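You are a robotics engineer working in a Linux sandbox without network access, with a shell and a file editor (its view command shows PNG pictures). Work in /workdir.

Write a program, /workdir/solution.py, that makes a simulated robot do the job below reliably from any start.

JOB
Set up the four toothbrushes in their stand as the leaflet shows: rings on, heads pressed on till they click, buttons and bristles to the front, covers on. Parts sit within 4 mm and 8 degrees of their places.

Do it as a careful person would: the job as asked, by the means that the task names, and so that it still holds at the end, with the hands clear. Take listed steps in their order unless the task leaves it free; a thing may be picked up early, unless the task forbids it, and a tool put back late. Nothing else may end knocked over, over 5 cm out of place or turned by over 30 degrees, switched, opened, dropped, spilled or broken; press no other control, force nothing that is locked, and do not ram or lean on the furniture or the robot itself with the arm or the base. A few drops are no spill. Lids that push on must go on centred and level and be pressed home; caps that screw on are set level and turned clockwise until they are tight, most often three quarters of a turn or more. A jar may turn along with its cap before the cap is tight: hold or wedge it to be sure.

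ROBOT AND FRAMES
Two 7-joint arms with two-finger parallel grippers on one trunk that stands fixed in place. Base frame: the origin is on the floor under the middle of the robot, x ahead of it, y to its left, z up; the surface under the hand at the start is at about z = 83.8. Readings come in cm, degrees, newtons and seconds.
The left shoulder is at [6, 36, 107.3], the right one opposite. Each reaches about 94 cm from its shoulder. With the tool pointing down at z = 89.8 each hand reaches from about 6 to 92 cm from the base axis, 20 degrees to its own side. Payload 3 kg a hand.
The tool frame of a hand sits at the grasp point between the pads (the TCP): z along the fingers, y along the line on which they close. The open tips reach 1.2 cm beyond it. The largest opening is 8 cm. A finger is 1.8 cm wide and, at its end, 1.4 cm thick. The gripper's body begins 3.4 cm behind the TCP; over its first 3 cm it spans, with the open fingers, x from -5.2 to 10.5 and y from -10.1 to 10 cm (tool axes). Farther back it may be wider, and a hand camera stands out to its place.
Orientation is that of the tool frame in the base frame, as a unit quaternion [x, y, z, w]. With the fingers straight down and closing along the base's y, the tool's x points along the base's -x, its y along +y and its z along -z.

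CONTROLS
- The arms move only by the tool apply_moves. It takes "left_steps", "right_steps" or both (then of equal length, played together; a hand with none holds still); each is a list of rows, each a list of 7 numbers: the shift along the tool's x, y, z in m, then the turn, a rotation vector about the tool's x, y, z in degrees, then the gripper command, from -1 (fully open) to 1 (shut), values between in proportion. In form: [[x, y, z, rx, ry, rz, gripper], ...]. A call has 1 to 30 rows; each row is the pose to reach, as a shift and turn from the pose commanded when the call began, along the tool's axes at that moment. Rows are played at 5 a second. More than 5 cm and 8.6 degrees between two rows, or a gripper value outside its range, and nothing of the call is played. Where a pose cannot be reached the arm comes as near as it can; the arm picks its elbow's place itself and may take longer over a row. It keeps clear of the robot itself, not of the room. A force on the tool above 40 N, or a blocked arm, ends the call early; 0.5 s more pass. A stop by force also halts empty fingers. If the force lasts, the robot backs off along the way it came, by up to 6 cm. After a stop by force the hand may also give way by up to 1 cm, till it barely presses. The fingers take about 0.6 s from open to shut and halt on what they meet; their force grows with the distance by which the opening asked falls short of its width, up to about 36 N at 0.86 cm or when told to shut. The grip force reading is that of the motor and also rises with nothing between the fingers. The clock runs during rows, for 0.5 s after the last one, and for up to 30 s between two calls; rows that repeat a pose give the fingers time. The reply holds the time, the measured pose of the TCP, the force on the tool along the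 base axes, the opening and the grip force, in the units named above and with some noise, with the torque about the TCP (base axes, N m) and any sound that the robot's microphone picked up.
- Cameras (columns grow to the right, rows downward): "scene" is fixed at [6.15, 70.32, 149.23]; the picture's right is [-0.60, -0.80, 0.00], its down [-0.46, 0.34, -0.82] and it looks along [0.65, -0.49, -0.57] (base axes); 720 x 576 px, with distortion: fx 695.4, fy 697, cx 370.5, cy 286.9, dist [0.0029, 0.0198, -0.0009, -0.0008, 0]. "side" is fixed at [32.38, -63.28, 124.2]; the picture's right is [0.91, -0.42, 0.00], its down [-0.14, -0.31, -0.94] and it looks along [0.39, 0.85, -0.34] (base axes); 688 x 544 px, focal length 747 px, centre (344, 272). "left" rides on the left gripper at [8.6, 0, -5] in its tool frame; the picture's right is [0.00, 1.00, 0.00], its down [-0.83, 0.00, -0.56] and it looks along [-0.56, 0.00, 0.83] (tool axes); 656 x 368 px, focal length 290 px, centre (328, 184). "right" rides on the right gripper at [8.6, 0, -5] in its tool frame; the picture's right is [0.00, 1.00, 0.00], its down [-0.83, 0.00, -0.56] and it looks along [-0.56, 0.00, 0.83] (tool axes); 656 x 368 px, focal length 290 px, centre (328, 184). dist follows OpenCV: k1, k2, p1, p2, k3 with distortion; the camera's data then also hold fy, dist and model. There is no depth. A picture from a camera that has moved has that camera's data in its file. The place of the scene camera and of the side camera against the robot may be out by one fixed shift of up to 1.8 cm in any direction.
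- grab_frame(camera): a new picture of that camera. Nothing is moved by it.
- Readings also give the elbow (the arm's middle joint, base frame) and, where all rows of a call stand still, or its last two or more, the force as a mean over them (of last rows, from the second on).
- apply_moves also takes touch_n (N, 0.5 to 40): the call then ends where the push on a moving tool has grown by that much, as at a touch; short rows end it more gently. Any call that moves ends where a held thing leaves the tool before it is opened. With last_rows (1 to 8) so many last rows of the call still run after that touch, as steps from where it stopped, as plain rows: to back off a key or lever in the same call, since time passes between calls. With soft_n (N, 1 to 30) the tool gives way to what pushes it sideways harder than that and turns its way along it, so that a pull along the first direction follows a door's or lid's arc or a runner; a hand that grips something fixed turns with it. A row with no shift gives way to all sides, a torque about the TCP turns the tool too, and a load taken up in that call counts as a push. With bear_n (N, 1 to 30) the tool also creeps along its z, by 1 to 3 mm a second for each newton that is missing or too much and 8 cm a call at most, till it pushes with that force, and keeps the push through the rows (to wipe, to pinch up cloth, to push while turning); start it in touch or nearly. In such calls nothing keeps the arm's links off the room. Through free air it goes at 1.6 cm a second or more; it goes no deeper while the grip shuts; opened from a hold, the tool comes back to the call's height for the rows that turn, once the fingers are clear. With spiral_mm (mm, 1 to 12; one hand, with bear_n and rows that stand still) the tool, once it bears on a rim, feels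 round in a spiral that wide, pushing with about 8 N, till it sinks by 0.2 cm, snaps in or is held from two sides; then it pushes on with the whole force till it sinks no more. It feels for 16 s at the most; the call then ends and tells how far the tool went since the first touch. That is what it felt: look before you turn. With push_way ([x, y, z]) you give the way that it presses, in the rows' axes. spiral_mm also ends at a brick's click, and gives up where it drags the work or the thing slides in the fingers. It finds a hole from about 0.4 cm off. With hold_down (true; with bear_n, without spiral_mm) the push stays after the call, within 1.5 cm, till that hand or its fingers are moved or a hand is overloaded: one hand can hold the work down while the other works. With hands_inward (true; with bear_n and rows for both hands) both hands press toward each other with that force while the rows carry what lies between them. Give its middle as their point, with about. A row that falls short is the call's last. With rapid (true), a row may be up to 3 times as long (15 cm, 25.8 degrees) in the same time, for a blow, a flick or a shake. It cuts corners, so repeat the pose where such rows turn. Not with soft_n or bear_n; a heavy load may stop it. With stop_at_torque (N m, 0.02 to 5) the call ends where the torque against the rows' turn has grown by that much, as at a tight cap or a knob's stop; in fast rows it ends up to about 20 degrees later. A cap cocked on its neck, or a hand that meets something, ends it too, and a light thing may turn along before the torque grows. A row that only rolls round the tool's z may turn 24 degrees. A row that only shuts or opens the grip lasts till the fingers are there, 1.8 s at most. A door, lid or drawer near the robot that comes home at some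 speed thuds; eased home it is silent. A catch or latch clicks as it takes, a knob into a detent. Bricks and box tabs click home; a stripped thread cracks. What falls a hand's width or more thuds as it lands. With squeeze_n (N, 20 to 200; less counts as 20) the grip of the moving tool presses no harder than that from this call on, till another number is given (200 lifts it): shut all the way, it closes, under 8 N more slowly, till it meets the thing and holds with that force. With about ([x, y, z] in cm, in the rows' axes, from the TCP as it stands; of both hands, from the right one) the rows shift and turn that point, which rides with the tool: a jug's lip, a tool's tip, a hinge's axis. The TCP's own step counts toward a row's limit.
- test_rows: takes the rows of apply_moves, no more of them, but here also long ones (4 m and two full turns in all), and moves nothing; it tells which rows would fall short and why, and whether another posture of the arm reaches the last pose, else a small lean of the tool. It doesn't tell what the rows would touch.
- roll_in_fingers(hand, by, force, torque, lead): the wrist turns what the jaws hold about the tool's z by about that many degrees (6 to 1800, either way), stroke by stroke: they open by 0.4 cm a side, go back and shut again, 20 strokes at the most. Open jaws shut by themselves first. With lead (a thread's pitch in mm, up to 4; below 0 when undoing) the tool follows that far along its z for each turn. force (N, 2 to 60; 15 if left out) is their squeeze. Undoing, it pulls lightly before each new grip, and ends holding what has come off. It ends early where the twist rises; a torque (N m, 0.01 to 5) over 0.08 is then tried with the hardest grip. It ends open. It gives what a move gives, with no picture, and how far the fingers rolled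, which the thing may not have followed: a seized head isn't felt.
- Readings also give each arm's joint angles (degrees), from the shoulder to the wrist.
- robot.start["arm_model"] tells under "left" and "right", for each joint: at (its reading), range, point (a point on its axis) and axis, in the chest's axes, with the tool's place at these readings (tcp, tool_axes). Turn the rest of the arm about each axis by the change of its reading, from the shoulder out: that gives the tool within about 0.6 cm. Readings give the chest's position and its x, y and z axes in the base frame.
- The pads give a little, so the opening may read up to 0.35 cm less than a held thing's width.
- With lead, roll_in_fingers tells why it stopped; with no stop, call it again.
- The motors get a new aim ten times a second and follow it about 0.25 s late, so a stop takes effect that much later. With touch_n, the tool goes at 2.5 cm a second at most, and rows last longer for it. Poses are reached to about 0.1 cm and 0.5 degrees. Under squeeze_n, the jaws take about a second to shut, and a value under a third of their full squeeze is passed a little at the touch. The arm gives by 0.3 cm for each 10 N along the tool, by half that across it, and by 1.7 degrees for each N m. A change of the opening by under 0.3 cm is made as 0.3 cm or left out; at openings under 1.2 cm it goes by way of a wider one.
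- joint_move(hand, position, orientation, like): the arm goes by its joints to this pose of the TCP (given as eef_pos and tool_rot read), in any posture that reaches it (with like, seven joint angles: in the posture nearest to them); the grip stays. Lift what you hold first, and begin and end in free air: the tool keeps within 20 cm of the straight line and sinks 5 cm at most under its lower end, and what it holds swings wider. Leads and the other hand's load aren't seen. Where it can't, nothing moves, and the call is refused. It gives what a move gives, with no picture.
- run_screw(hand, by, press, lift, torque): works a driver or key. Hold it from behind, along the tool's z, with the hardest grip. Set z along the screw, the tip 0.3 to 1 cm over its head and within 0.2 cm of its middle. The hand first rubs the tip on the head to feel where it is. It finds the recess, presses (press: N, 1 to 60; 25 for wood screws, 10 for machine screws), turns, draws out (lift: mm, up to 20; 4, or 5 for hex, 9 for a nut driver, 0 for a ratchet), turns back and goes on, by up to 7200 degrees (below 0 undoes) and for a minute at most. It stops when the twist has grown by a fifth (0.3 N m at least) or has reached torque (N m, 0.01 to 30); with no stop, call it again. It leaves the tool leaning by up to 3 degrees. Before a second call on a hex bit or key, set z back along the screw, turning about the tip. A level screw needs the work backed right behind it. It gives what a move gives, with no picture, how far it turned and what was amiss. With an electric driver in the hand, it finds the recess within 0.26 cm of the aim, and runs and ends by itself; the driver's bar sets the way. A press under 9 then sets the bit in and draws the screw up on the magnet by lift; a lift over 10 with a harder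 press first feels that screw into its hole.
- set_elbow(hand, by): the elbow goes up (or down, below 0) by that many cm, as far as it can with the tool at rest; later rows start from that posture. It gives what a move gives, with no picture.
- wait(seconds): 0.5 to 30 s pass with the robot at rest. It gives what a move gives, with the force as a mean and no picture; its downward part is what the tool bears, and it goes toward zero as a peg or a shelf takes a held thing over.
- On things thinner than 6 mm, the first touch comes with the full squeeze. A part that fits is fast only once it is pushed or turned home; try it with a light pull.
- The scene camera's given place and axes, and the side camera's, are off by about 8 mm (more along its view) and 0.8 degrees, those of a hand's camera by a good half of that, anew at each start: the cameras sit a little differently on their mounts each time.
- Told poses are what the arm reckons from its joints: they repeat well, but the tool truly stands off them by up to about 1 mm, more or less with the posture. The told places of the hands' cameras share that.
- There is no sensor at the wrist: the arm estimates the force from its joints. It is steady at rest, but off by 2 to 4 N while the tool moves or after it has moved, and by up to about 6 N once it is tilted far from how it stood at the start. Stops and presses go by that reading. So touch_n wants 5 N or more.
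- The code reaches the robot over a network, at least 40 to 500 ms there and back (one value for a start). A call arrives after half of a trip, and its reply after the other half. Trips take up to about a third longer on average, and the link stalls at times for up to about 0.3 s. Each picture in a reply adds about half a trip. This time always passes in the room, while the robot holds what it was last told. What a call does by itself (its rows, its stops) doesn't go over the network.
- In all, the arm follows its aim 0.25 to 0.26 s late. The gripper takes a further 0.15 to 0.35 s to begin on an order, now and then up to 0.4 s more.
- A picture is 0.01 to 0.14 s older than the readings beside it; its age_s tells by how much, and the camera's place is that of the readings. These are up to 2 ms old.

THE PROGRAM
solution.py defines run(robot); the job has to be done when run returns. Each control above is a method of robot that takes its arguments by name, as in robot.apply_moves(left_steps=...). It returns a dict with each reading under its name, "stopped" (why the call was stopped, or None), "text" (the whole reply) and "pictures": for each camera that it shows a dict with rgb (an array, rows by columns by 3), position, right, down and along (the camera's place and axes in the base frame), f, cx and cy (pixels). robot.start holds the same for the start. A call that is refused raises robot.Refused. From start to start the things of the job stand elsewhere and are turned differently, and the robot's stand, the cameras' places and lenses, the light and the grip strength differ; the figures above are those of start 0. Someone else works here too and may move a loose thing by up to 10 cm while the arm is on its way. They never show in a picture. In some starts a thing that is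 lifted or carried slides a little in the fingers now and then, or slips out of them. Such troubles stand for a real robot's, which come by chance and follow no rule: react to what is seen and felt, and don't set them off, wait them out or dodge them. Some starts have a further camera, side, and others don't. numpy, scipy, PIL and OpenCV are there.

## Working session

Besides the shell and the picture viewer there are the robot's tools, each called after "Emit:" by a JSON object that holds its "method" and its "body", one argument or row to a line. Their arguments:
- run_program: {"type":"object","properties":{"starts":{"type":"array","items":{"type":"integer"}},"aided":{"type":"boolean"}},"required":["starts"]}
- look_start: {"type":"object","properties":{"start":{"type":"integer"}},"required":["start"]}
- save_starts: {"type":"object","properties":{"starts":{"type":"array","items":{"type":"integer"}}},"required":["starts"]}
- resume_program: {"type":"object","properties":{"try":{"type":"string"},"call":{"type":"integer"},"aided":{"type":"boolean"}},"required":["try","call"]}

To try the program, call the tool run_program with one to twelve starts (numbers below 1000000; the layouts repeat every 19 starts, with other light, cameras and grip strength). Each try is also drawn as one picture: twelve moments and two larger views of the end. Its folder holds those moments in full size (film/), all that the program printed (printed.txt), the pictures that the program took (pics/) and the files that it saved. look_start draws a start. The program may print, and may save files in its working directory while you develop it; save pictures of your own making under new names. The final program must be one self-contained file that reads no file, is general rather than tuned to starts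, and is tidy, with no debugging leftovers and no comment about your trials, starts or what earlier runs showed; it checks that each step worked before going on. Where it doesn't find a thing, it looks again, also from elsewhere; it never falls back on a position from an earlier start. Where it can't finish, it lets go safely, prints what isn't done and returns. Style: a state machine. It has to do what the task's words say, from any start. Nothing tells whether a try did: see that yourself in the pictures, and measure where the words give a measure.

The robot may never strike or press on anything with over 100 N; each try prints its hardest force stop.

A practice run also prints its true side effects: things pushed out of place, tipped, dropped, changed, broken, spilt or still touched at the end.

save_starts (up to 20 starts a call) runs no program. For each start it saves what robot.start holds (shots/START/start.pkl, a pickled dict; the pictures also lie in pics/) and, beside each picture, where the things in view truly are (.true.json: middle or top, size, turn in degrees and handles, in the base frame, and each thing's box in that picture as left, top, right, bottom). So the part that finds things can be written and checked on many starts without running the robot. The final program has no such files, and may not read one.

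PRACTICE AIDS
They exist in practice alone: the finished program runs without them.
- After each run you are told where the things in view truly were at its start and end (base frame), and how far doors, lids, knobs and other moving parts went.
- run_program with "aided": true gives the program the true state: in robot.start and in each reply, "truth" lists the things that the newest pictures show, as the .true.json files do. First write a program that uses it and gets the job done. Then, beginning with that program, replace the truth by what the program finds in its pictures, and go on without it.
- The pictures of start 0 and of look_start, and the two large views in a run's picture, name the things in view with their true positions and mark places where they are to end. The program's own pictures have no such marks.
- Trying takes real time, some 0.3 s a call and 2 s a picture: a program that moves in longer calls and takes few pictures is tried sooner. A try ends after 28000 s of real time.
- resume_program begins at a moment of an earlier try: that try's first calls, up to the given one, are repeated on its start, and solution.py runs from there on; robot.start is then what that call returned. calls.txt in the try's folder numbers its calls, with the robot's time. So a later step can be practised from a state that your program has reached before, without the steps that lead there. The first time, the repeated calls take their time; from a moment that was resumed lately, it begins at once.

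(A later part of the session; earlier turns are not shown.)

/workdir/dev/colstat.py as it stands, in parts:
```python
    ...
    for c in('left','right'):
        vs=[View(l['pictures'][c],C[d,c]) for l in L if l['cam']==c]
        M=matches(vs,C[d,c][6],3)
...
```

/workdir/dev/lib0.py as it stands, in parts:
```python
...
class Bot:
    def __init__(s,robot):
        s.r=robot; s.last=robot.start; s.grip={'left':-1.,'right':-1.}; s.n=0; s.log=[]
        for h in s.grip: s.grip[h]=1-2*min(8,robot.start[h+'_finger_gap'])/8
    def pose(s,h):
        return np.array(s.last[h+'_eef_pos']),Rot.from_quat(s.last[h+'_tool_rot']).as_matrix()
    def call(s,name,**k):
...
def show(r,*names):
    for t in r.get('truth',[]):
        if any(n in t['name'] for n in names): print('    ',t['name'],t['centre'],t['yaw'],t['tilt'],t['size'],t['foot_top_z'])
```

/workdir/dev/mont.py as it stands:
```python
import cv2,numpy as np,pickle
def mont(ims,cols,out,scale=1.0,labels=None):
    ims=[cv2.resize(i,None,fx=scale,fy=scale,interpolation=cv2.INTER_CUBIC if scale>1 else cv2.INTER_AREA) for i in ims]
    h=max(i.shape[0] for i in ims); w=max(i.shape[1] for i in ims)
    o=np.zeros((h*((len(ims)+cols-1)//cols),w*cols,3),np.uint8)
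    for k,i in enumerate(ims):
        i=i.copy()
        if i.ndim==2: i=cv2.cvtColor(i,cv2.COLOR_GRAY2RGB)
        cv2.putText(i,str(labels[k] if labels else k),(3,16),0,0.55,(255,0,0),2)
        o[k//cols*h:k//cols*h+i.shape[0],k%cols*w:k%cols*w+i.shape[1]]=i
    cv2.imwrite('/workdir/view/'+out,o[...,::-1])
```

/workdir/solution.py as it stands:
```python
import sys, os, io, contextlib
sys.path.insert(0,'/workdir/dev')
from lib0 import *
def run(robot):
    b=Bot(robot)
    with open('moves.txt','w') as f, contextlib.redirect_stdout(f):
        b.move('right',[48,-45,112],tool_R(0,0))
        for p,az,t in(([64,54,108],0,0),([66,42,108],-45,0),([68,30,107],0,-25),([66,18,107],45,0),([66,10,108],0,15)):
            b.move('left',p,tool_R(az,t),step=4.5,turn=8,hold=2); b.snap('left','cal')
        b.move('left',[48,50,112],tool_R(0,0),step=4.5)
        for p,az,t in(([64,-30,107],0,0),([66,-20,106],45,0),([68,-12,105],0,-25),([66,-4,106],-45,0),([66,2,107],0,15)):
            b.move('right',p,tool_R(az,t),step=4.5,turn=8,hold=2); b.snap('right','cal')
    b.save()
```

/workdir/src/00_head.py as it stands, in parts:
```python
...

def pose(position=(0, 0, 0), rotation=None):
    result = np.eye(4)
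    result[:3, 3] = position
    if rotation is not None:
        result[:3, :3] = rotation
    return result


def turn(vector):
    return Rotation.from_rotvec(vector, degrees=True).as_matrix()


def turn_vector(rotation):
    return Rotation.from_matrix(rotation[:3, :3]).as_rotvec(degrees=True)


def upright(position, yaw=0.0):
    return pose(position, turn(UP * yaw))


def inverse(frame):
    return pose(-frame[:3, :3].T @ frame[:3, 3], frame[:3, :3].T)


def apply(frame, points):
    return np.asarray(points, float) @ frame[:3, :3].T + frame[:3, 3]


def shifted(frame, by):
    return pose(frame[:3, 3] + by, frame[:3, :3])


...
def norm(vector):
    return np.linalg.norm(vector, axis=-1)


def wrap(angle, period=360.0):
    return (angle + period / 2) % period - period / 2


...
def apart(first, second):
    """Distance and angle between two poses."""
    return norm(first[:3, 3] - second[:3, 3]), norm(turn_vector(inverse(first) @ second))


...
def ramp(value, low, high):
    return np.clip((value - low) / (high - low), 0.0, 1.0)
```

```bash
cd /workdir
cat > src/10_shapes.py <<'E'

# --------------------------------------------------------------------------- shapes

class Piece:
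    """A convex body of one colour. A `skin` is only seen; it is no obstacle."""

    def __init__(self, colour, points, skin=False):
        hull = ConvexHull(points)
        self.colour = colour
        self.skin = skin
        self.points = hull.points[hull.vertices]
        self.planes = np.unique(hull.equations.round(6), axis=0)
        self.middle = (self.points.min(0) + self.points.max(0)) / 2
        self.radius = norm(self.points - self.middle).max()
        self.faces = hull.points[hull.simplices]

    def distance(self, points):
        return (points @ self.planes[:, :3].T + self.planes[:, 3]).max(-1)

    def entry(self, eye, rays):
        """How far unit rays from `eye` go till they meet the piece; infinite if they miss."""
        found = np.full(len(rays), np.inf)
        near = norm(np.cross(rays, self.middle - eye)) < self.radius
        if near.any():
            slope = rays[near] @ self.planes[:, :3].T
            slope[np.abs(slope) < 1e-9] = 1e-9
            crossing = -(self.planes[:, :3] @ eye + self.planes[:, 3]) / slope
            first = np.where(slope < 0, crossing, 0.0).max(1)
            last = np.where(slope > 0, crossing, np.inf).min(1)
            found[near] = np.where(first < last, first, np.inf)
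        return found

    def surface(self, step):
        """Points all over the piece, about `step` apart."""
        points = [self.points]
        for corners in self.faces:
            count = int(norm(corners - np.roll(corners, 1, 0)).max() / step) + 1
            shares = [(i, j, count - i - j) for i in range(count + 1) for j in range(count + 1 - i)]
            points.append(np.array(shares) @ corners / count)
        points = np.vstack(points)
        return points[np.unique(np.round(points / (0.6 * step)), axis=0, return_index=True)[1]]


def circle(radius, z=0.0, count=32):
    angles = np.arange(count) * 2 * np.pi / count
    return np.column_stack([radius * np.cos(angles), radius * np.sin(angles), np.full(count, z)])


def lathe(*profile):
    """Round about z, through (height, radius) pairs."""
    return np.vstack([circle(radius, z) for z, radius in profile])


def disc(radius, back, front, y, z):
    """Round about a line along x."""
    return lathe((back, radius), (front, radius))[:, [2, 0, 1]] + [0, y, z]


def box(xs, ys, zs):
    return np.array(list(itertools.product(xs, ys, zs)), float)


def rounded_square(half, corner, z):
    rim = circle(corner, z, 16) @ turn(UP * 11.25).T
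    return rim + np.sign(rim) * [half - corner, half - corner, 0]


class Shape:
    def __init__(self, pieces, step=0.35):
        self.pieces = pieces
        self.solids = [piece for piece in pieces if not piece.skin]
        self.step = step
        self._cloud = None

    @property
    def cloud(self):
        if self._cloud is None:
            self._cloud = np.vstack([piece.surface(self.step) for piece in self.solids])
        return self._cloud

    def distance(self, points):
        """Least distance of the points from the shape; below 0 where one is inside."""
        least = np.inf
        for piece in self.solids:
            near = points[norm(points - piece.middle) < piece.radius + 3.0]
            if len(near):
                least = min(least, piece.distance(near).min())
        return least


TRAY_HEIGHT = 0.8
STAND_HEIGHT = 3.6
HOLE_PLACES = (-7.5, -2.5, 2.5, 7.5)
HOLE_DEPTH = 3.0
SHOULDER = 11.9
COLLAR = 12.7
SHAFT_TIP = 14.9
RING_HEIGHT = 0.8
BRISTLE_HEIGHT = 6.45
HEAD_HEIGHT = 7.2
COVER_HEIGHT = 2.5
HANDLE_COLOURS = ("teal", "black", "pink", "purple")
RING_COLOURS = ("yellow", "red", "green", "orange")


def handle_shape(colour):
    return Shape([
        Piece(colour, lathe((0, 1.25), (0.4, 1.34), (9.8, 1.33), (SHOULDER, 1.21))),
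        Piece("white", lathe((SHOULDER, 0.75), (COLLAR, 0.75))),
        Piece("steel", lathe((COLLAR, 0.225), (14.55, 0.225), (SHAFT_TIP, 0.14))),
        Piece("white", disc(0.54, 1.2, 1.42, 0, 8.65), skin=True),
        Piece("white", box((1.3, 1.38), (-0.2, 0.2), (4.85, 6.45)), skin=True)])


def ring_shape(colour):
    return Shape([
        Piece(colour, lathe((0, 1.25), (RING_HEIGHT, 1.25))),
        Piece("opening", lathe((RING_HEIGHT, 0.82), (RING_HEIGHT + 0.01, 0.82)), skin=True)])


def head_shape():
    return Shape([
        Piece("white", lathe((0, 0.88), (2.1, 0.76), (3.2, 0.42))),
        Piece("white", lathe((3.2, 0.42), (4.4, 0.34))),
        Piece("white", lathe((4.4, 0.34), (5.9, 0.33))),
        Piece("white", disc(0.75, -0.3, 0.25, 0, BRISTLE_HEIGHT)),
        Piece("bristle", disc(0.71, 0.25, 1.0, 0, BRISTLE_HEIGHT))])


def cover_shape():
    return Shape([Piece("blue", np.vstack([
        rounded_square(1.13, 0.35, 0), rounded_square(1.13, 0.35, COVER_HEIGHT - 0.25),
        rounded_square(1.06, 0.3, COVER_HEIGHT - 0.08), rounded_square(0.9, 0.2, COVER_HEIGHT)]))])


def stand_shape():
    pieces = [Piece("white", box((-3.5, 3.5), (-10.4, 10.4), (0, STAND_HEIGHT)))]
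    for y in HOLE_PLACES:
        mouth = lathe((STAND_HEIGHT, 1.43), (STAND_HEIGHT + 0.01, 1.43)) + [0, y, 0]
        pieces.append(Piece("hole", mouth, skin=True))
    return Shape(pieces, step=0.7)


FINGER_TIP = 1.2
HAND_BODY = [
    Piece("hand", np.vstack([box((-2.2, 2.2), (-9.7, 9.7), (-3.4,)),
                             box((-2.7, 2.7), (-10.2, 10.2), (-4.2,)),
                             box((-3.2, 3.2), (-10.3, 10.3), (-10.0,))])),
    Piece("hand", box((-5.2, -2.5), (-3.5, 3.5), (-9.0, -4.4))),
    Piece("hand", np.vstack([box((7.2, 11.2), (-1.7, 1.7), (-8.2, -6.0)),
                             box((8.6, 10.0), (-1.7, 1.7), (-4.3,))])),
    Piece("hand", np.vstack([box((3.0,), (-1, 1), (-10.0, -8.0)), box((8.0,), (-1, 1), (-8.0, -6.0))])),
    Piece("hand", lathe((-26.0, 6.5), (-10.0, 6.5))[::2])]
_GRIPPERS = {}


def gripper_shape(gap, margin=0.0):
    """The hand at this opening, in the tool frame, with fingers stouter by `margin`."""
    key = (round(gap, 1), margin)
    if key not in _GRIPPERS:
        half, wide = key[0] / 2, 0.9 + margin
        pad = box((-wide, wide), (half - margin, half + 1.4 + margin), (-0.65 - margin, FINGER_TIP + margin))
        shank = np.vstack([box((-wide, wide), (half + 0.7 - margin, half + 1.5 + margin), (-0.65,)),
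                           box((-wide - 0.15, wide + 0.15), (half + 1.6 - margin, half + 2.7 + margin), (-2.3,))])
        root = box((-wide - 0.15, wide + 0.15), (half + 1.1, half + 2.7 + margin), (-3.5, -2.3))
        fingers = [Piece("hand", part * [1, side, 1]) for side in (-1, 1) for part in (pad, shank, root)]
        _GRIPPERS[key] = Shape(fingers + HAND_BODY)
    return _GRIPPERS[key]

E
cat > src/20_vision.py <<'E'

# --------------------------------------------------------------------------- pictures

# colour: middle hue, hue tolerance, least saturation
HUES = {
    "teal": (174, 24, 0.30), "purple": (277, 24, 0.35), "pink": (334, 16, 0.22),
    "red": (0, 15, 0.48), "orange": (25, 12, 0.52), "yellow": (56, 10, 0.42),
    "green": (122, 28, 0.32), "blue": (213, 20, 0.25), "bristle": (213, 20, 0.45),
    "tray": (40, 9, 0.18),
}


def likeness(colour, rgb):
    """0 to 1: how well balanced pixels (the counter is grey at 0.5) match a colour."""
    hsv = cv2.cvtColor(np.ascontiguousarray(rgb, np.float32).reshape(-1, 1, 3), cv2.COLOR_RGB2HSV)
    hue, saturation, value = np.moveaxis(hsv.reshape(rgb.shape), -1, 0)
    if colour in HUES:
        middle, tolerance, least = HUES[colour]
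        return (ramp(np.abs(wrap(hue - middle)), tolerance, 0.6 * tolerance)
                * ramp(saturation, 0.8 * least, 1.15 * least) * ramp(value, 0.05, 0.12))
    if colour == "black":
        return ramp(value, 0.26, 0.16)
    if colour == "white":
        return ramp(saturation, 0.42, 0.25) * ramp(value, 0.12, 0.25)
    if colour == "steel":
        return ramp(saturation, 0.5, 0.3)
    return np.ones_like(value)


class Camera:
    """What is known of a hand's camera: its error on the mount and its colour cast."""

    def __init__(self):
        self.error = np.zeros(6)
        self.gain = np.full(3, 1 / 290.0)


class View:
    """One picture of a hand's camera, with the tool's pose and opening at that moment."""

    def __init__(self, picture, camera, tool, gap):
        axes = np.column_stack([picture["right"], picture["down"], picture["along"]])
        self.told = pose(picture["position"], Rotation.from_matrix(axes).as_matrix())
        self.raw = picture["rgb"]
        self.focal = picture["f"]
        self.centre = np.array([picture["cx"], picture["cy"]]) - 0.5
        self.size = np.array(self.raw.shape[1::-1])
        self.camera = camera
        self.tool = tool
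        self.gap = gap
        self.refresh()

    def refresh(self):
        self.place()
        self.rgb = (self.raw * self.camera.gain).astype(np.float32)
        self._maps = {}

    def place(self):
        self.frame = self.told @ pose(self.camera.error[:3], turn(self.camera.error[3:]))
        self.eye = self.frame[:3, 3]

    def project(self, points):
        """Pixels and depths of points."""
        local = (np.asarray(points, float) - self.eye) @ self.frame[:3, :3]
        depth = local[..., 2]
        return local[..., :2] / np.maximum(depth, 0.01)[..., None] * self.focal + self.centre, depth

    def rays(self, pixels):
        local = np.concatenate([(pixels - self.centre) / self.focal, np.ones(pixels.shape[:-1] + (1,))], -1)
        return local @ self.frame[:3, :3].T / norm(local)[..., None]

    def on_level(self, pixels, z):
        rays = self.rays(pixels)
        return self.eye + rays * ((z - self.eye[2]) / rays[..., 2])[..., None]

    def within(self, pixels, margin=2):
        return ((pixels >= margin) & (pixels < self.size - 1 - margin)).all(-1)

    def free(self):
        """Mask of the pixels that the fingers leave free."""
        if "free" not in self._maps:
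            mask = np.ones(self.raw.shape[:2], np.uint8)
            for piece in gripper_shape(self.gap, 0.2).pieces[:6]:
                pixels, _ = self.project(apply(self.tool, piece.points))
                cv2.fillConvexPoly(mask, cv2.convexHull(pixels.astype(np.int32)), 0)
            self._maps["free"] = mask
        return self._maps["free"]

    def colour_map(self, colour):
        if colour not in self._maps:
            self._maps[colour] = likeness(colour, self.rgb)
        return self._maps[colour]

    def look_up(self, image, points):
        """Values of `image` where the points show, and whether they are in sight."""
        pixels, depth = self.project(points)
        seen = self.within(pixels) & (depth > 2)
        column, row = np.moveaxis(np.where(seen[..., None], pixels + 0.5, 0).astype(int), -1, 0)
        return image[row, column], seen & (self.free()[row, column] > 0)

    def top_view(self, image, grid, z):
        """`image` redrawn on a level grid at height z, and where that is in sight."""
        points = np.dstack([grid, np.full(grid.shape[:2], z)])
        pixels, depth = self.project(points)
        pixels = pixels.astype(np.float32)
        seen = cv2.remap(self.free(), pixels, None, cv2.INTER_NEAREST) > 0
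        seen &= self.within(pixels) & (depth > 2) & (norm(points - self.eye) < 48)
        return cv2.remap(image, pixels, None, cv2.INTER_LINEAR), seen


WORK_AREA = ((50.0, 98.0), (-55.0, 85.0))


def level_grid(step, area=WORK_AREA):
    return np.dstack(np.meshgrid(np.arange(*area[0], step), np.arange(*area[1], step), indexing="ij"))


# --------------------------------------------------------------------------- calibration

def triangulate(views):
    """Points of the room that show alike in two of the views."""
    sift, matcher, found = cv2.SIFT_create(2500), cv2.BFMatcher(), []
    features = [sift.detectAndCompute(cv2.cvtColor(view.raw, cv2.COLOR_RGB2GRAY), view.free()) for view in views]
    for (a, (keys_a, looks_a)), (b, (keys_b, looks_b)) in itertools.combinations(zip(views, features), 2):
        if min(len(keys_a), len(keys_b)) < 10 or not 4 < norm(a.eye - b.eye) < 32:
            continue
        pairs = [best for best, second in matcher.knnMatch(looks_a, looks_b, k=2)
                 if best.distance < 0.75 * second.distance]
        if not pairs:
            continue
        rays_a = a.rays(np.array([keys_a[pair.queryIdx].pt for pair in pairs]))
        rays_b = b.rays(np.array([keys_b[pair.trainIdx].pt for pair in pairs]))
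        across = np.cross(rays_a, rays_b)
        sine = np.maximum(norm(across), 1e-6)
        along = (np.cross(b.eye - a.eye, rays_b) * across).sum(1) / sine ** 2
        miss = np.abs(across @ (b.eye - a.eye)) / sine
        good = (sine > 0.12) & (along > 8) & (along < 60) & (miss < 1.0)
        found.append(a.eye + rays_a[good] * along[good, None])
    return np.vstack(found + [np.zeros((0, 3))])


def counter_matches(views, height, reach):
    """Patches of the counter seen in two views: rows of view, view, pixel, pixel."""
    step, half = 0.08, 14
    grid = level_grid(step)
    textures, sights = [], []
    for view in views:
        texture, seen = view.top_view(view.raw.mean(2, dtype=np.float32), grid, height)
        textures.append(cv2.GaussianBlur(texture, (0, 0), 1) - cv2.GaussianBlur(texture, (0, 0), 5))
        sights.append(cv2.erode(seen.astype(np.uint8), np.ones((2 * half + 1,) * 2)))
    rows, wide = [], half + reach
    for i, j in itertools.combinations(range(len(views)), 2):
        for a, b in np.argwhere((sights[i] & sights[j])[wide:-wide:20, wide:-wide:20]) * 20 + wide:
            patch = textures[i][a - half:a + half + 1, b - half:b + half + 1]
            if np.median(np.abs(patch)) < 1.5:
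                continue
            fits = cv2.matchTemplate(textures[j][a - wide:a + wide + 1, b - wide:b + wide + 1], patch,
                                     cv2.TM_CCOEFF_NORMED)
            r, c = np.unravel_index(fits.argmax(), fits.shape)
            if fits[r, c] < 0.72 or min(r, c) == 0 or max(r, c) == 2 * reach:
                continue
            before, after = fits[[r - 1, r], [c, c - 1]], fits[[r + 1, r], [c, c + 1]]
            bend = before + after - 2 * fits[r, c]
            if bend.max() < -0.03:
                moved = grid[a, b] + step * (np.array([r, c]) - reach + 0.5 * (before - after) / bend)
                rows.append([i, j, *views[i].project([*grid[a, b], height])[0],
                             *views[j].project([*moved, height])[0]])
    return np.array(rows).reshape(-1, 6)


def calibrate(views):
    """Finds the camera's error and colour cast from the counter's grain.

    Returns points on the counter, or None if the views have too little of it in common.
    """
    camera = views[0].camera
    heights = triangulate(views)[:, 2]
    heights = heights[np.abs(heights - views[0].eye[2] + 30) < 20]
    if len(heights) < 20:
        return None
    crowd = np.abs(heights[:, None] - heights) < 1.0
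    state = np.append(camera.error, np.median(heights[crowd[crowd.sum(1).argmax()]]))

    def landings(state):
        camera.error = state[:6]
        first, second = np.zeros((2, len(rows), 3))
        for index, view in enumerate(views):
            view.place()
            first[rows[:, 0] == index] = view.on_level(rows[rows[:, 0] == index, 2:4], state[6])
            second[rows[:, 1] == index] = view.on_level(rows[rows[:, 1] == index, 4:6], state[6])
        return first, second

    def misfit(state):
        first, second = landings(state)
        return np.concatenate([(first - second)[:, :2].ravel(), 0.02 * state[:6]])

    for reach, scale in ((24, 0.1), (8, 0.04), (3, 0.03)):
        rows = counter_matches(views, state[6], reach)
        if len(rows) < 60:
            return None
        state = least_squares(misfit, state, loss="cauchy", f_scale=scale).x
        first, second = landings(state)
    good = norm(first - second) < 0.08
    if good.sum() < 60:
        return None
    colours = []
    for index, view in enumerate(views):
        column, row = rows[good & (rows[:, 0] == index), 2:4].astype(int).T
        colours.append(cv2.blur(view.raw, (7, 7))[row, column].astype(float))
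    colours = np.vstack(colours)
    cast = np.median(colours / colours.mean(1, keepdims=True), axis=0)
    camera.gain = 0.5 / (cast * np.median(colours.mean(1)))
    for view in views:
        view.refresh()
    return first[good]


# --------------------------------------------------------------------------- fitting shapes to pictures

def first_hits(view, pixels, bodies):
    """For each pixel the body and the piece that it shows (-1 for none), and the distance."""
    rays = view.rays(pixels)
    body_hit, piece_hit = np.full((2, len(rays)), -1)
    distance = np.full(len(rays), np.inf)
    for number, (shape, frame) in enumerate(bodies):
        eye, local = apply(inverse(frame), view.eye), rays @ frame[:3, :3]
        for index, piece in enumerate(shape.pieces):
            entry = piece.entry(eye, local) if piece.distance(eye) > 0 else distance
            nearer = entry < distance
            body_hit[nearer], piece_hit[nearer], distance[nearer] = number, index, entry[nearer]
    return body_hit, piece_hit, distance


def outline(view, shape, frame, others, spacing=2.5):
    """The shape's visible edges: points in its frame, pixels, outward normals, colour on each side."""
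    found = []
    for index, piece in enumerate(shape.pieces):
        pixels, depth = view.project(apply(frame, piece.points))
        if depth.min() < 2:
            continue
        corners = cv2.convexHull(pixels.astype(np.float32), returnPoints=False)[:, 0]
        sides = pixels[np.roll(corners, -1)] - pixels[corners]
        lengths = np.maximum(norm(sides), 1e-6)
        ends = np.cumsum(lengths)
        marks = np.arange(spacing / 2, ends[-1], max(spacing, ends[-1] / 200))
        side = np.searchsorted(ends, marks)
        share = (1 - (ends[side] - marks) / lengths[side])[:, None]
        points = piece.points[corners[side]] * (1 - share) + piece.points[np.roll(corners, -1)[side]] * share
        normals = sides[side][:, ::-1] * [1, -1] / lengths[side, None]
        normals *= np.sign(((pixels[corners[side]] - pixels.mean(0)) * normals).sum(1))[:, None]
        found.append(np.column_stack([points, normals, np.full(len(side), index)]))
    found = np.vstack(found + [np.zeros((0, 6))])
    pixels, _ = view.project(apply(frame, found[:, :3]))
    inside = view.within(pixels, 4)
    found, pixels = found[inside], pixels[inside]
    points, normals, owner = found[:, :3], found[:, 3:5], found[:, 5].astype(int)
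    bodies = [(shape, frame), (gripper_shape(view.gap, 0.12), view.tool), *others]
    body, piece, distance = first_hits(view, np.vstack([pixels - 1.2 * normals, pixels + 1.5 * normals]), bodies)
    colours = np.array([piece.colour for piece in shape.pieces] + [""])
    shown = np.where(body == 0, colours[np.where(body == 0, piece, -1)], "")
    count = len(points)
    hidden = (body[count:] > 0) & (distance[count:] < norm(apply(frame, points) - view.eye) - 0.3)
    keep = (shown[:count] == colours[owner]) & (shown[count:] != colours[owner]) & ~hidden
    return points[keep], pixels[keep], normals[keep], colours[owner][keep], shown[count:][keep]


def edge_candidates(view, pixels, normals, inner, outer, reach):
    """The three likeliest edges along each normal: offsets in pixels, and weights."""
    steps = np.arange(-reach - 3, reach + 4)
    tangents = normals[:, ::-1] * [-1, 1]
    line = pixels[:, None] + steps[None, :, None] * normals[:, None]
    profile = np.mean([cv2.remap(view.rgb, (line + k * tangents[:, None]).astype(np.float32), None,
                                 cv2.INTER_LINEAR, borderMode=cv2.BORDER_REPLICATE) for k in (-1, 0, 1)], axis=0)
    change = profile[:, 2:] - profile[:, :-2]
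    light = change.mean(2)
    slope = np.sqrt(light ** 2 + ((change - light[..., None]) ** 2).sum(2))
    left, middle, right = slope[:, 1:-3], slope[:, 2:-2], slope[:, 3:-1]
    within, beyond = profile[:, 1:-5], profile[:, 5:-1]
    weight = np.where((middle >= left) & (middle > right), middle / (middle + 0.08), 0.0)
    for colour, around in set(zip(inner, outer)):
        mine = (inner == colour) & (outer == around)
        if colour == "hole":
            gate = ramp(beyond[mine].mean(2) - within[mine].mean(2), 0.0, 0.08)
        elif colour == "opening":
            gate = likeness(around, beyond[mine]) * ramp(beyond[mine].max(2) - within[mine].max(2), -0.05, 0.1)
        else:
            gate = likeness(colour, within[mine])
            if colour in HUES or colour == "black":
                gate = gate * (1 - 0.9 * likeness(colour, beyond[mine]))
            elif around in HUES:
                gate = gate * likeness(around, beyond[mine])
        weight[mine] *= gate
    offset = steps[3:-3] + 0.5 * (left - right) / np.minimum(left + right - 2 * middle, -1e-6)
    best = np.argsort(-weight, axis=1)[:, :3]
    weight = np.take_along_axis(weight, best, 1)
    return np.where(weight > 0, np.take_along_axis(offset, best, 1), 0.0), weight


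class Fit:
    """A fitted pose. `support` is the share of its edges that the pictures bear out."""

    def __init__(self, frame, borne_out, colours, spread):
        self.frame = frame
        self.borne_out = borne_out
        self.colours = colours
        self.spread = spread
        self.count = len(borne_out)
        self.support = float(borne_out.mean()) if self.count else 0.0

    def support_of(self, *colours):
        mine = np.isin(self.colours, colours)
        return float(self.borne_out[mine].mean()) if mine.sum() >= 8 else 0.0


def fit(shape, guess, views, doubt, others=(), held=False, reach=0.35):
    """Moves a shape from `guess` onto its edges in the views.

    `doubt` is how far off the guess may be: three shifts and three turns. A `held` shape
    rides with the tool; its pose and doubt are in the tool frame. `others` are (shape, pose)
    pairs that may hide it, or a function that gives them for a view. `reach` is how far
    edges are sought at first.
    """
    pivot = np.zeros(3) if held else apply(guess, shape.pieces[0].middle)
    firmness = np.diag(1 / np.append(doubt, 0.3) ** 2)
    state = np.zeros(7)

    def frame_at(state):
        return pose(pivot + state[:3], turn(state[3:6])) @ shifted(guess, -pivot)

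    for share in (1.0, 0.5, 0.25, 0.0):
        frame, lines = frame_at(state), []
        for view in views:
            carrier = view.tool if held else np.eye(4)
            hiding = others(view) if callable(others) else others
            points, pixels, normals, inner, outer = outline(view, shape, carrier @ frame, hiding)
            if not len(points):
                continue
            spots = apply(frame, points)
            depth = view.project(apply(carrier, spots))[1]
            width = int(np.clip(share * reach * view.focal / np.median(depth), 2, 30))
            across = np.column_stack([normals, -((pixels - view.centre) * normals).sum(1) / view.focal])
            by_shift = across @ view.frame[:3, :3].T @ carrier[:3, :3] * (view.focal / depth)[:, None]
            by_turn = np.radians(np.cross(spots - pivot - state[:3], by_shift))
            lines.append((np.column_stack([by_shift, by_turn, np.ones(len(points))]), inner,
                          np.full(len(points), width), *edge_candidates(view, pixels, normals, inner, outer, width)))
        if not lines:
            return Fit(guess, np.zeros(0), np.zeros(0, str), np.array(doubt, float))
        slopes, colours, widths, offsets, weights = (np.concatenate(column) for column in zip(*lines))
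        origin = np.append(state[:6], 0.0)
        for narrowing in (0.8, 0.55, 0.4, 0.3, 0.3):
            blur = np.maximum(narrowing * widths, 0.6)[:, None]
            miss = offsets - (slopes @ (state - origin))[:, None]
            pull = weights * np.exp(-0.5 * (miss / blur) ** 2)
            total = pull.sum(1)
            trust = total / (total + 0.15)
            target = (pull * offsets).sum(1) / np.maximum(total, 1e-9) + slopes @ origin
            information = slopes.T @ (slopes * trust[:, None]) + firmness
            state = np.linalg.solve(information, slopes.T @ (trust * target))
    borne_out = ((np.abs(miss) < 1.0) & (weights > 0.15)).any(1)
    return Fit(frame_at(state), borne_out, colours, np.sqrt(np.diag(np.linalg.inv(information)))[:6])

E
cat > dev/build.py <<'E'
import glob,sys
src=''.join(open(f).read() for f in sorted(glob.glob('/workdir/src/*.py')))
open('/workdir/dev/sol.py','w').write(src)
if len(sys.argv)>1:
    open('/workdir/solution.py','w').write(src+''.join('\n\n'+open(f).read() for f in sys.argv[1:] if f!='final'))
E
cat > dev/util.py <<'E'
import sys,pickle,glob,time; sys.path.insert(0,'/workdir/dev')
import sol
from sol import *
from mont import mont
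np.set_printoptions(precision=3,suppress=True,linewidth=170)
def toolof(l,h): return pose(l[h+'_eef_pos'],Rotation.from_quat(l[h+'_tool_rot']).as_matrix())
def mkview(l,cams): h=l['cam']; return View(l['pictures'][h],cams[h],toolof(l,h),l[h+'_finger_gap'])
def tframe(t): return upright([t['centre'][0],t['centre'][1],t['foot_top_z'][0]],t['yaw']-90)
def tshape(t):
    n=t['name']; c=n.split()[0]
    return handle_shape(c) if 'handle' in n else ring_shape(c) if 'ring' in n else head_shape() if 'head' in n else cover_shape() if 'cover' in n else stand_shape()
def draw(view,items,scale=4,pad=14,others=(),size=None):
    P=[];ok=[]
    for shape,frame in items:
        pts,px,nr,inner,outer=outline(view,shape,frame,others)
        if len(px):
            o,w=edge_candidates(view,px,nr,inner,outer,2); P.append(px); ok.append(((np.abs(o)<1)&(w>.15)).any(1))
    if not P: return np.zeros((50,50,3),np.uint8)
    P=np.vstack(P); ok=np.concatenate(ok)
    a=np.maximum(P.min(0).astype(int)-pad,0); b=np.minimum(P.max(0).astype(int)+pad,view.size)
    if size: scale=size/max(b-a)
    im=cv2.resize(view.raw[a[1]:b[1],a[0]:b[0]],None,fx=scale,fy=scale,interpolation=cv2.INTER_CUBIC)
    for p,k in zip((P-a+.5)*scale-.5,ok): cv2.circle(im,tuple(np.round(p).astype(int)),1,(0,255,0) if k else (255,0,0),-1)
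    return im
E
python3 dev/build.py; python3 - <<'E'
import sys; sys.path.insert(0,'/workdir/dev')
from util import *
cams={'left':Camera(),'right':Camera()}
L=pickle.load(open('runs/003_start0/log.pkl','rb'))
for c in cams:
    t=time.time(); pts=calibrate([mkview(l,cams) for l in L if l['cam']==c and l['tag']=='cal']); print(c,cams[c].error,len(pts),pts[0,2],1/cams[c].gain,time.time()-t)
pickle.dump(cams,open('dev/cams0.pkl','wb'))
L=pickle.load(open('runs/002_start0/log.pkl','rb'))[1:]
V=[mkview(l,cams) for l in L]
T=L[0]['truth']; ims=[]
B=[(tshape(t),tframe(t)) for t in T]
for i,t in enumerate(T):
    n=t['name']; vs={'handle':[1,2,3],'ring':[0,4],'stand':[5,4],'head':[9,10],'cover':[8,11]}[n.split()[-1]]
    t0=time.time(); f=fit(B[i][0],shifted(B[i][1],[.1,-.15,0]),[V[k] for k in vs],[.3,.3,.15,.3,.3,10],B[:i]+B[i+1:])
    print(f'{n:26s}',f.frame[:3,3]-B[i][1][:3,3],turn_vector(f.frame@inverse(B[i][1])).round(1),f.count,round(f.support,2),f.spread.round(2),round(time.time()-t0,2))
    if i in(0,1,2,3,4,6,9,11,13,14,15,5): ims.append(draw(V[vs[0]],[(B[i][0],f.frame)],size=440,others=B[:i]+B[i+1:]))
mont(ims,4,'a.png')
E
```

```text
left [-0.096  0.131  0.083 -0.089  0.052  0.115] 1070 83.94522908330586 [296.162 272.423 253.391] 4.736323356628418
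right [ 0.734  0.523 -0.094 -0.033  0.215 -0.146] 2145 83.81211493664041 [290.974 289.303 277.811] 4.778491258621216Traceback (most recent call last):
  File "<stdin>", line 9, in <module>
  File "/workdir/dev/util.py", line 7, in mkview
    def mkview(l,cams): h=l['cam']; return View(l['pictures'][h],cams[h],toolof(l,h),l[h+'_finger_gap'])
                                                                         ~~~~~~^^^^^
  File "/workdir/dev/util.py", line 6, in toolof
    def toolof(l,h): return pose(l[h+'_eef_pos'],Rotation.from_quat(l[h+'_tool_rot']).as_matrix())
                                 ~^^^^^^^^^^^^^^
KeyError: 'left_eef_pos'
```

View /workdir/view/a.png

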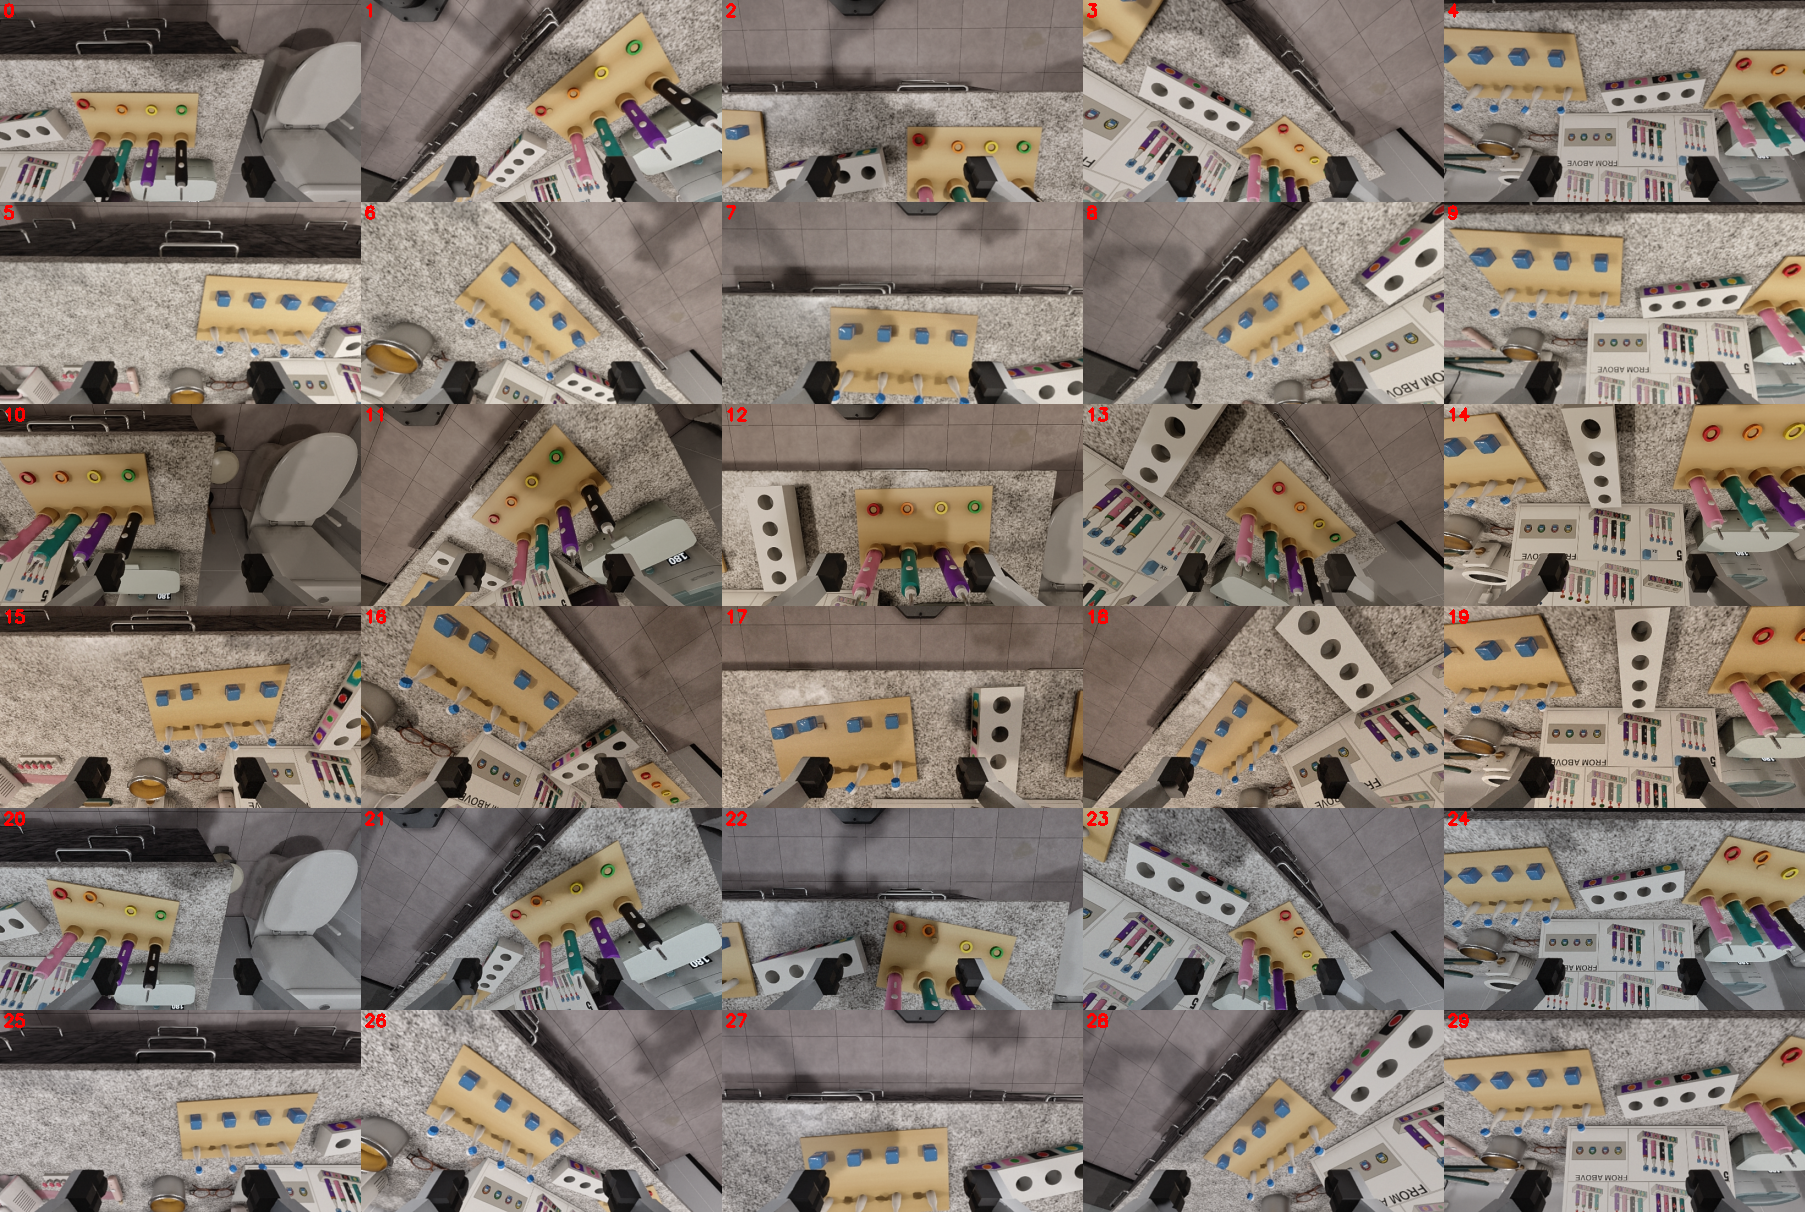

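```bash
cd /workdir; cat > dev/t1.py <<'E'
import sys; sys.path.insert(0,'/workdir/dev')
from util import *
cams=pickle.load(open('dev/cams0.pkl','rb'))
L=pickle.load(open('runs/003_start0/log.pkl','rb'))
M=[inverse(toolof(l,l['cam']))@mkview(l,cams).told for l in L]
print(np.mean([m[:3,3] for m in M],0),np.std([m[:3,3] for m in M],0),np.mean([m[:3,2] for m in M],0).round(5))
mount=pose(np.mean([m[:3,3] for m in M],0),Rotation.from_matrix([m[:3,:3] for m in M]).mean().as_matrix())
L=pickle.load(open('runs/002_start0/log.pkl','rb'))[1:]
V=[]
for l in L:
    v=View(l['pictures'][l['cam']],cams[l['cam']],np.eye(4),8); v.tool=v.told@inverse(mount); V.append(v)
T=L[0]['truth']; ims=[]
B=[(tshape(t),tframe(t)) for t in T]
for i,t in enumerate(T):
    n=t['name']; vs={'handle':[1,2,3],'ring':[0,4],'stand':[5,4],'head':[9,10],'cover':[8,11]}[n.split()[-1]]
    t0=time.time(); f=fit(B[i][0],shifted(B[i][1],[.1,-.15,0]),[V[k] for k in vs],[.3,.3,.15,.3,.3,10],B[:i]+B[i+1:])
    print(f'{n:26s}',f.frame[:3,3]-B[i][1][:3,3],turn_vector(f.frame@inverse(B[i][1])).round(1),f.count,round(f.support,2),f.spread.round(2),round(time.time()-t0,2))
    if i in(0,1,2,4,6,9,13,14): ims.append(draw(V[vs[0]],[(B[i][0],f.frame)],size=400,others=B[:i]+B[i+1:]))
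mont(ims,4,'a.png')
E
python3 dev/t1.py
```

```text
[ 8.6   -0.021 -5.102] [0.026 0.049 0.03 ] [-0.563 -0.001  0.827]
toothbrush stand           [ 0.126 -0.078  0.058] [-0.1 -0.3  0.3] 686 0.88 [0.01 0.01 0.01 0.08 0.1  0.05] 0.05
teal toothbrush handle     [ 0.101 -0.063  0.221] [ 0.  -0.5  0.5] 784 0.68 [0.02 0.01 0.01 0.05 0.16 0.34] 0.07
yellow marker ring         [ 0.032 -0.031 -0.019] [ 0.  -0.  -2.2] 129 0.94 [0.03 0.03 0.11 0.3  0.3  6.48] 0.03
blue brush cover           [-0.076  0.008  0.137] [ 0.  -0.  -0.1] 139 0.55 [0.03 0.03 0.03 0.28 0.28 1.12] 0.03
black toothbrush handle    [ 0.142 -0.031  0.241] [ 0.4 -0.5 -0.7] 680 0.72 [0.01 0.02 0.01 0.14 0.11 0.4 ] 0.06
red marker ring            [ 0.086 -0.073 -0.033] [-0.   0.   0.3] 128 0.91 [0.03 0.03 0.11 0.3  0.3  6.31] 0.03
blue brush cover           [0.014 0.021 0.079] [-0.   0.1  0.2] 190 0.58 [0.01 0.01 0.01 0.28 0.29 0.61] 0.03
pink toothbrush handle     [ 0.102 -0.098  0.237] [-0.2 -0.4  1.4] 823 0.67 [0.02 0.01 0.01 0.1  0.14 0.36] 0.07
green marker ring          [ 0.128  0.02  -0.058] [-0.   0.  -0.1] 135 0.84 [0.03 0.06 0.11 0.3  0.3  5.97] 0.03
blue brush cover           [0.011 0.076 0.154] [ 0.2 -0.1 -0.3] 236 0.62 [0.01 0.01 0.01 0.25 0.27 0.54] 0.03
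purple toothbrush handle   [ 0.127 -0.051  0.242] [ 0.2 -0.3 -0.4] 826 0.58 [0.02 0.01 0.01 0.12 0.16 0.45] 0.07
orange marker ring         [ 0.063 -0.038 -0.049] [ 0.  -0.   1.2] 127 0.91 [0.04 0.01 0.12 0.3  0.3  6.44] 0.02
blue brush cover           [-0.047  0.029  0.12 ] [0.  0.  2.2] 98 0.48 [0.03 0.03 0.03 0.29 0.29 1.71] 0.02
white brush head           [0.088 0.072 0.097] [0.  0.  1.1] 331 0.63 [0.02 0.01 0.01 0.15 0.18 0.94] 0.04
white brush head           [-0.004  0.147  0.138] [ 0.1 -0.1  0.5] 327 0.73 [0.02 0.01 0.01 0.11 0.16 0.83] 0.04
white brush head           [ 0.091 -0.017  0.069] [0.1 0.4 3.1] 369 0.72 [0.02 0.01 0.01 0.14 0.14 0.73] 0.04
```

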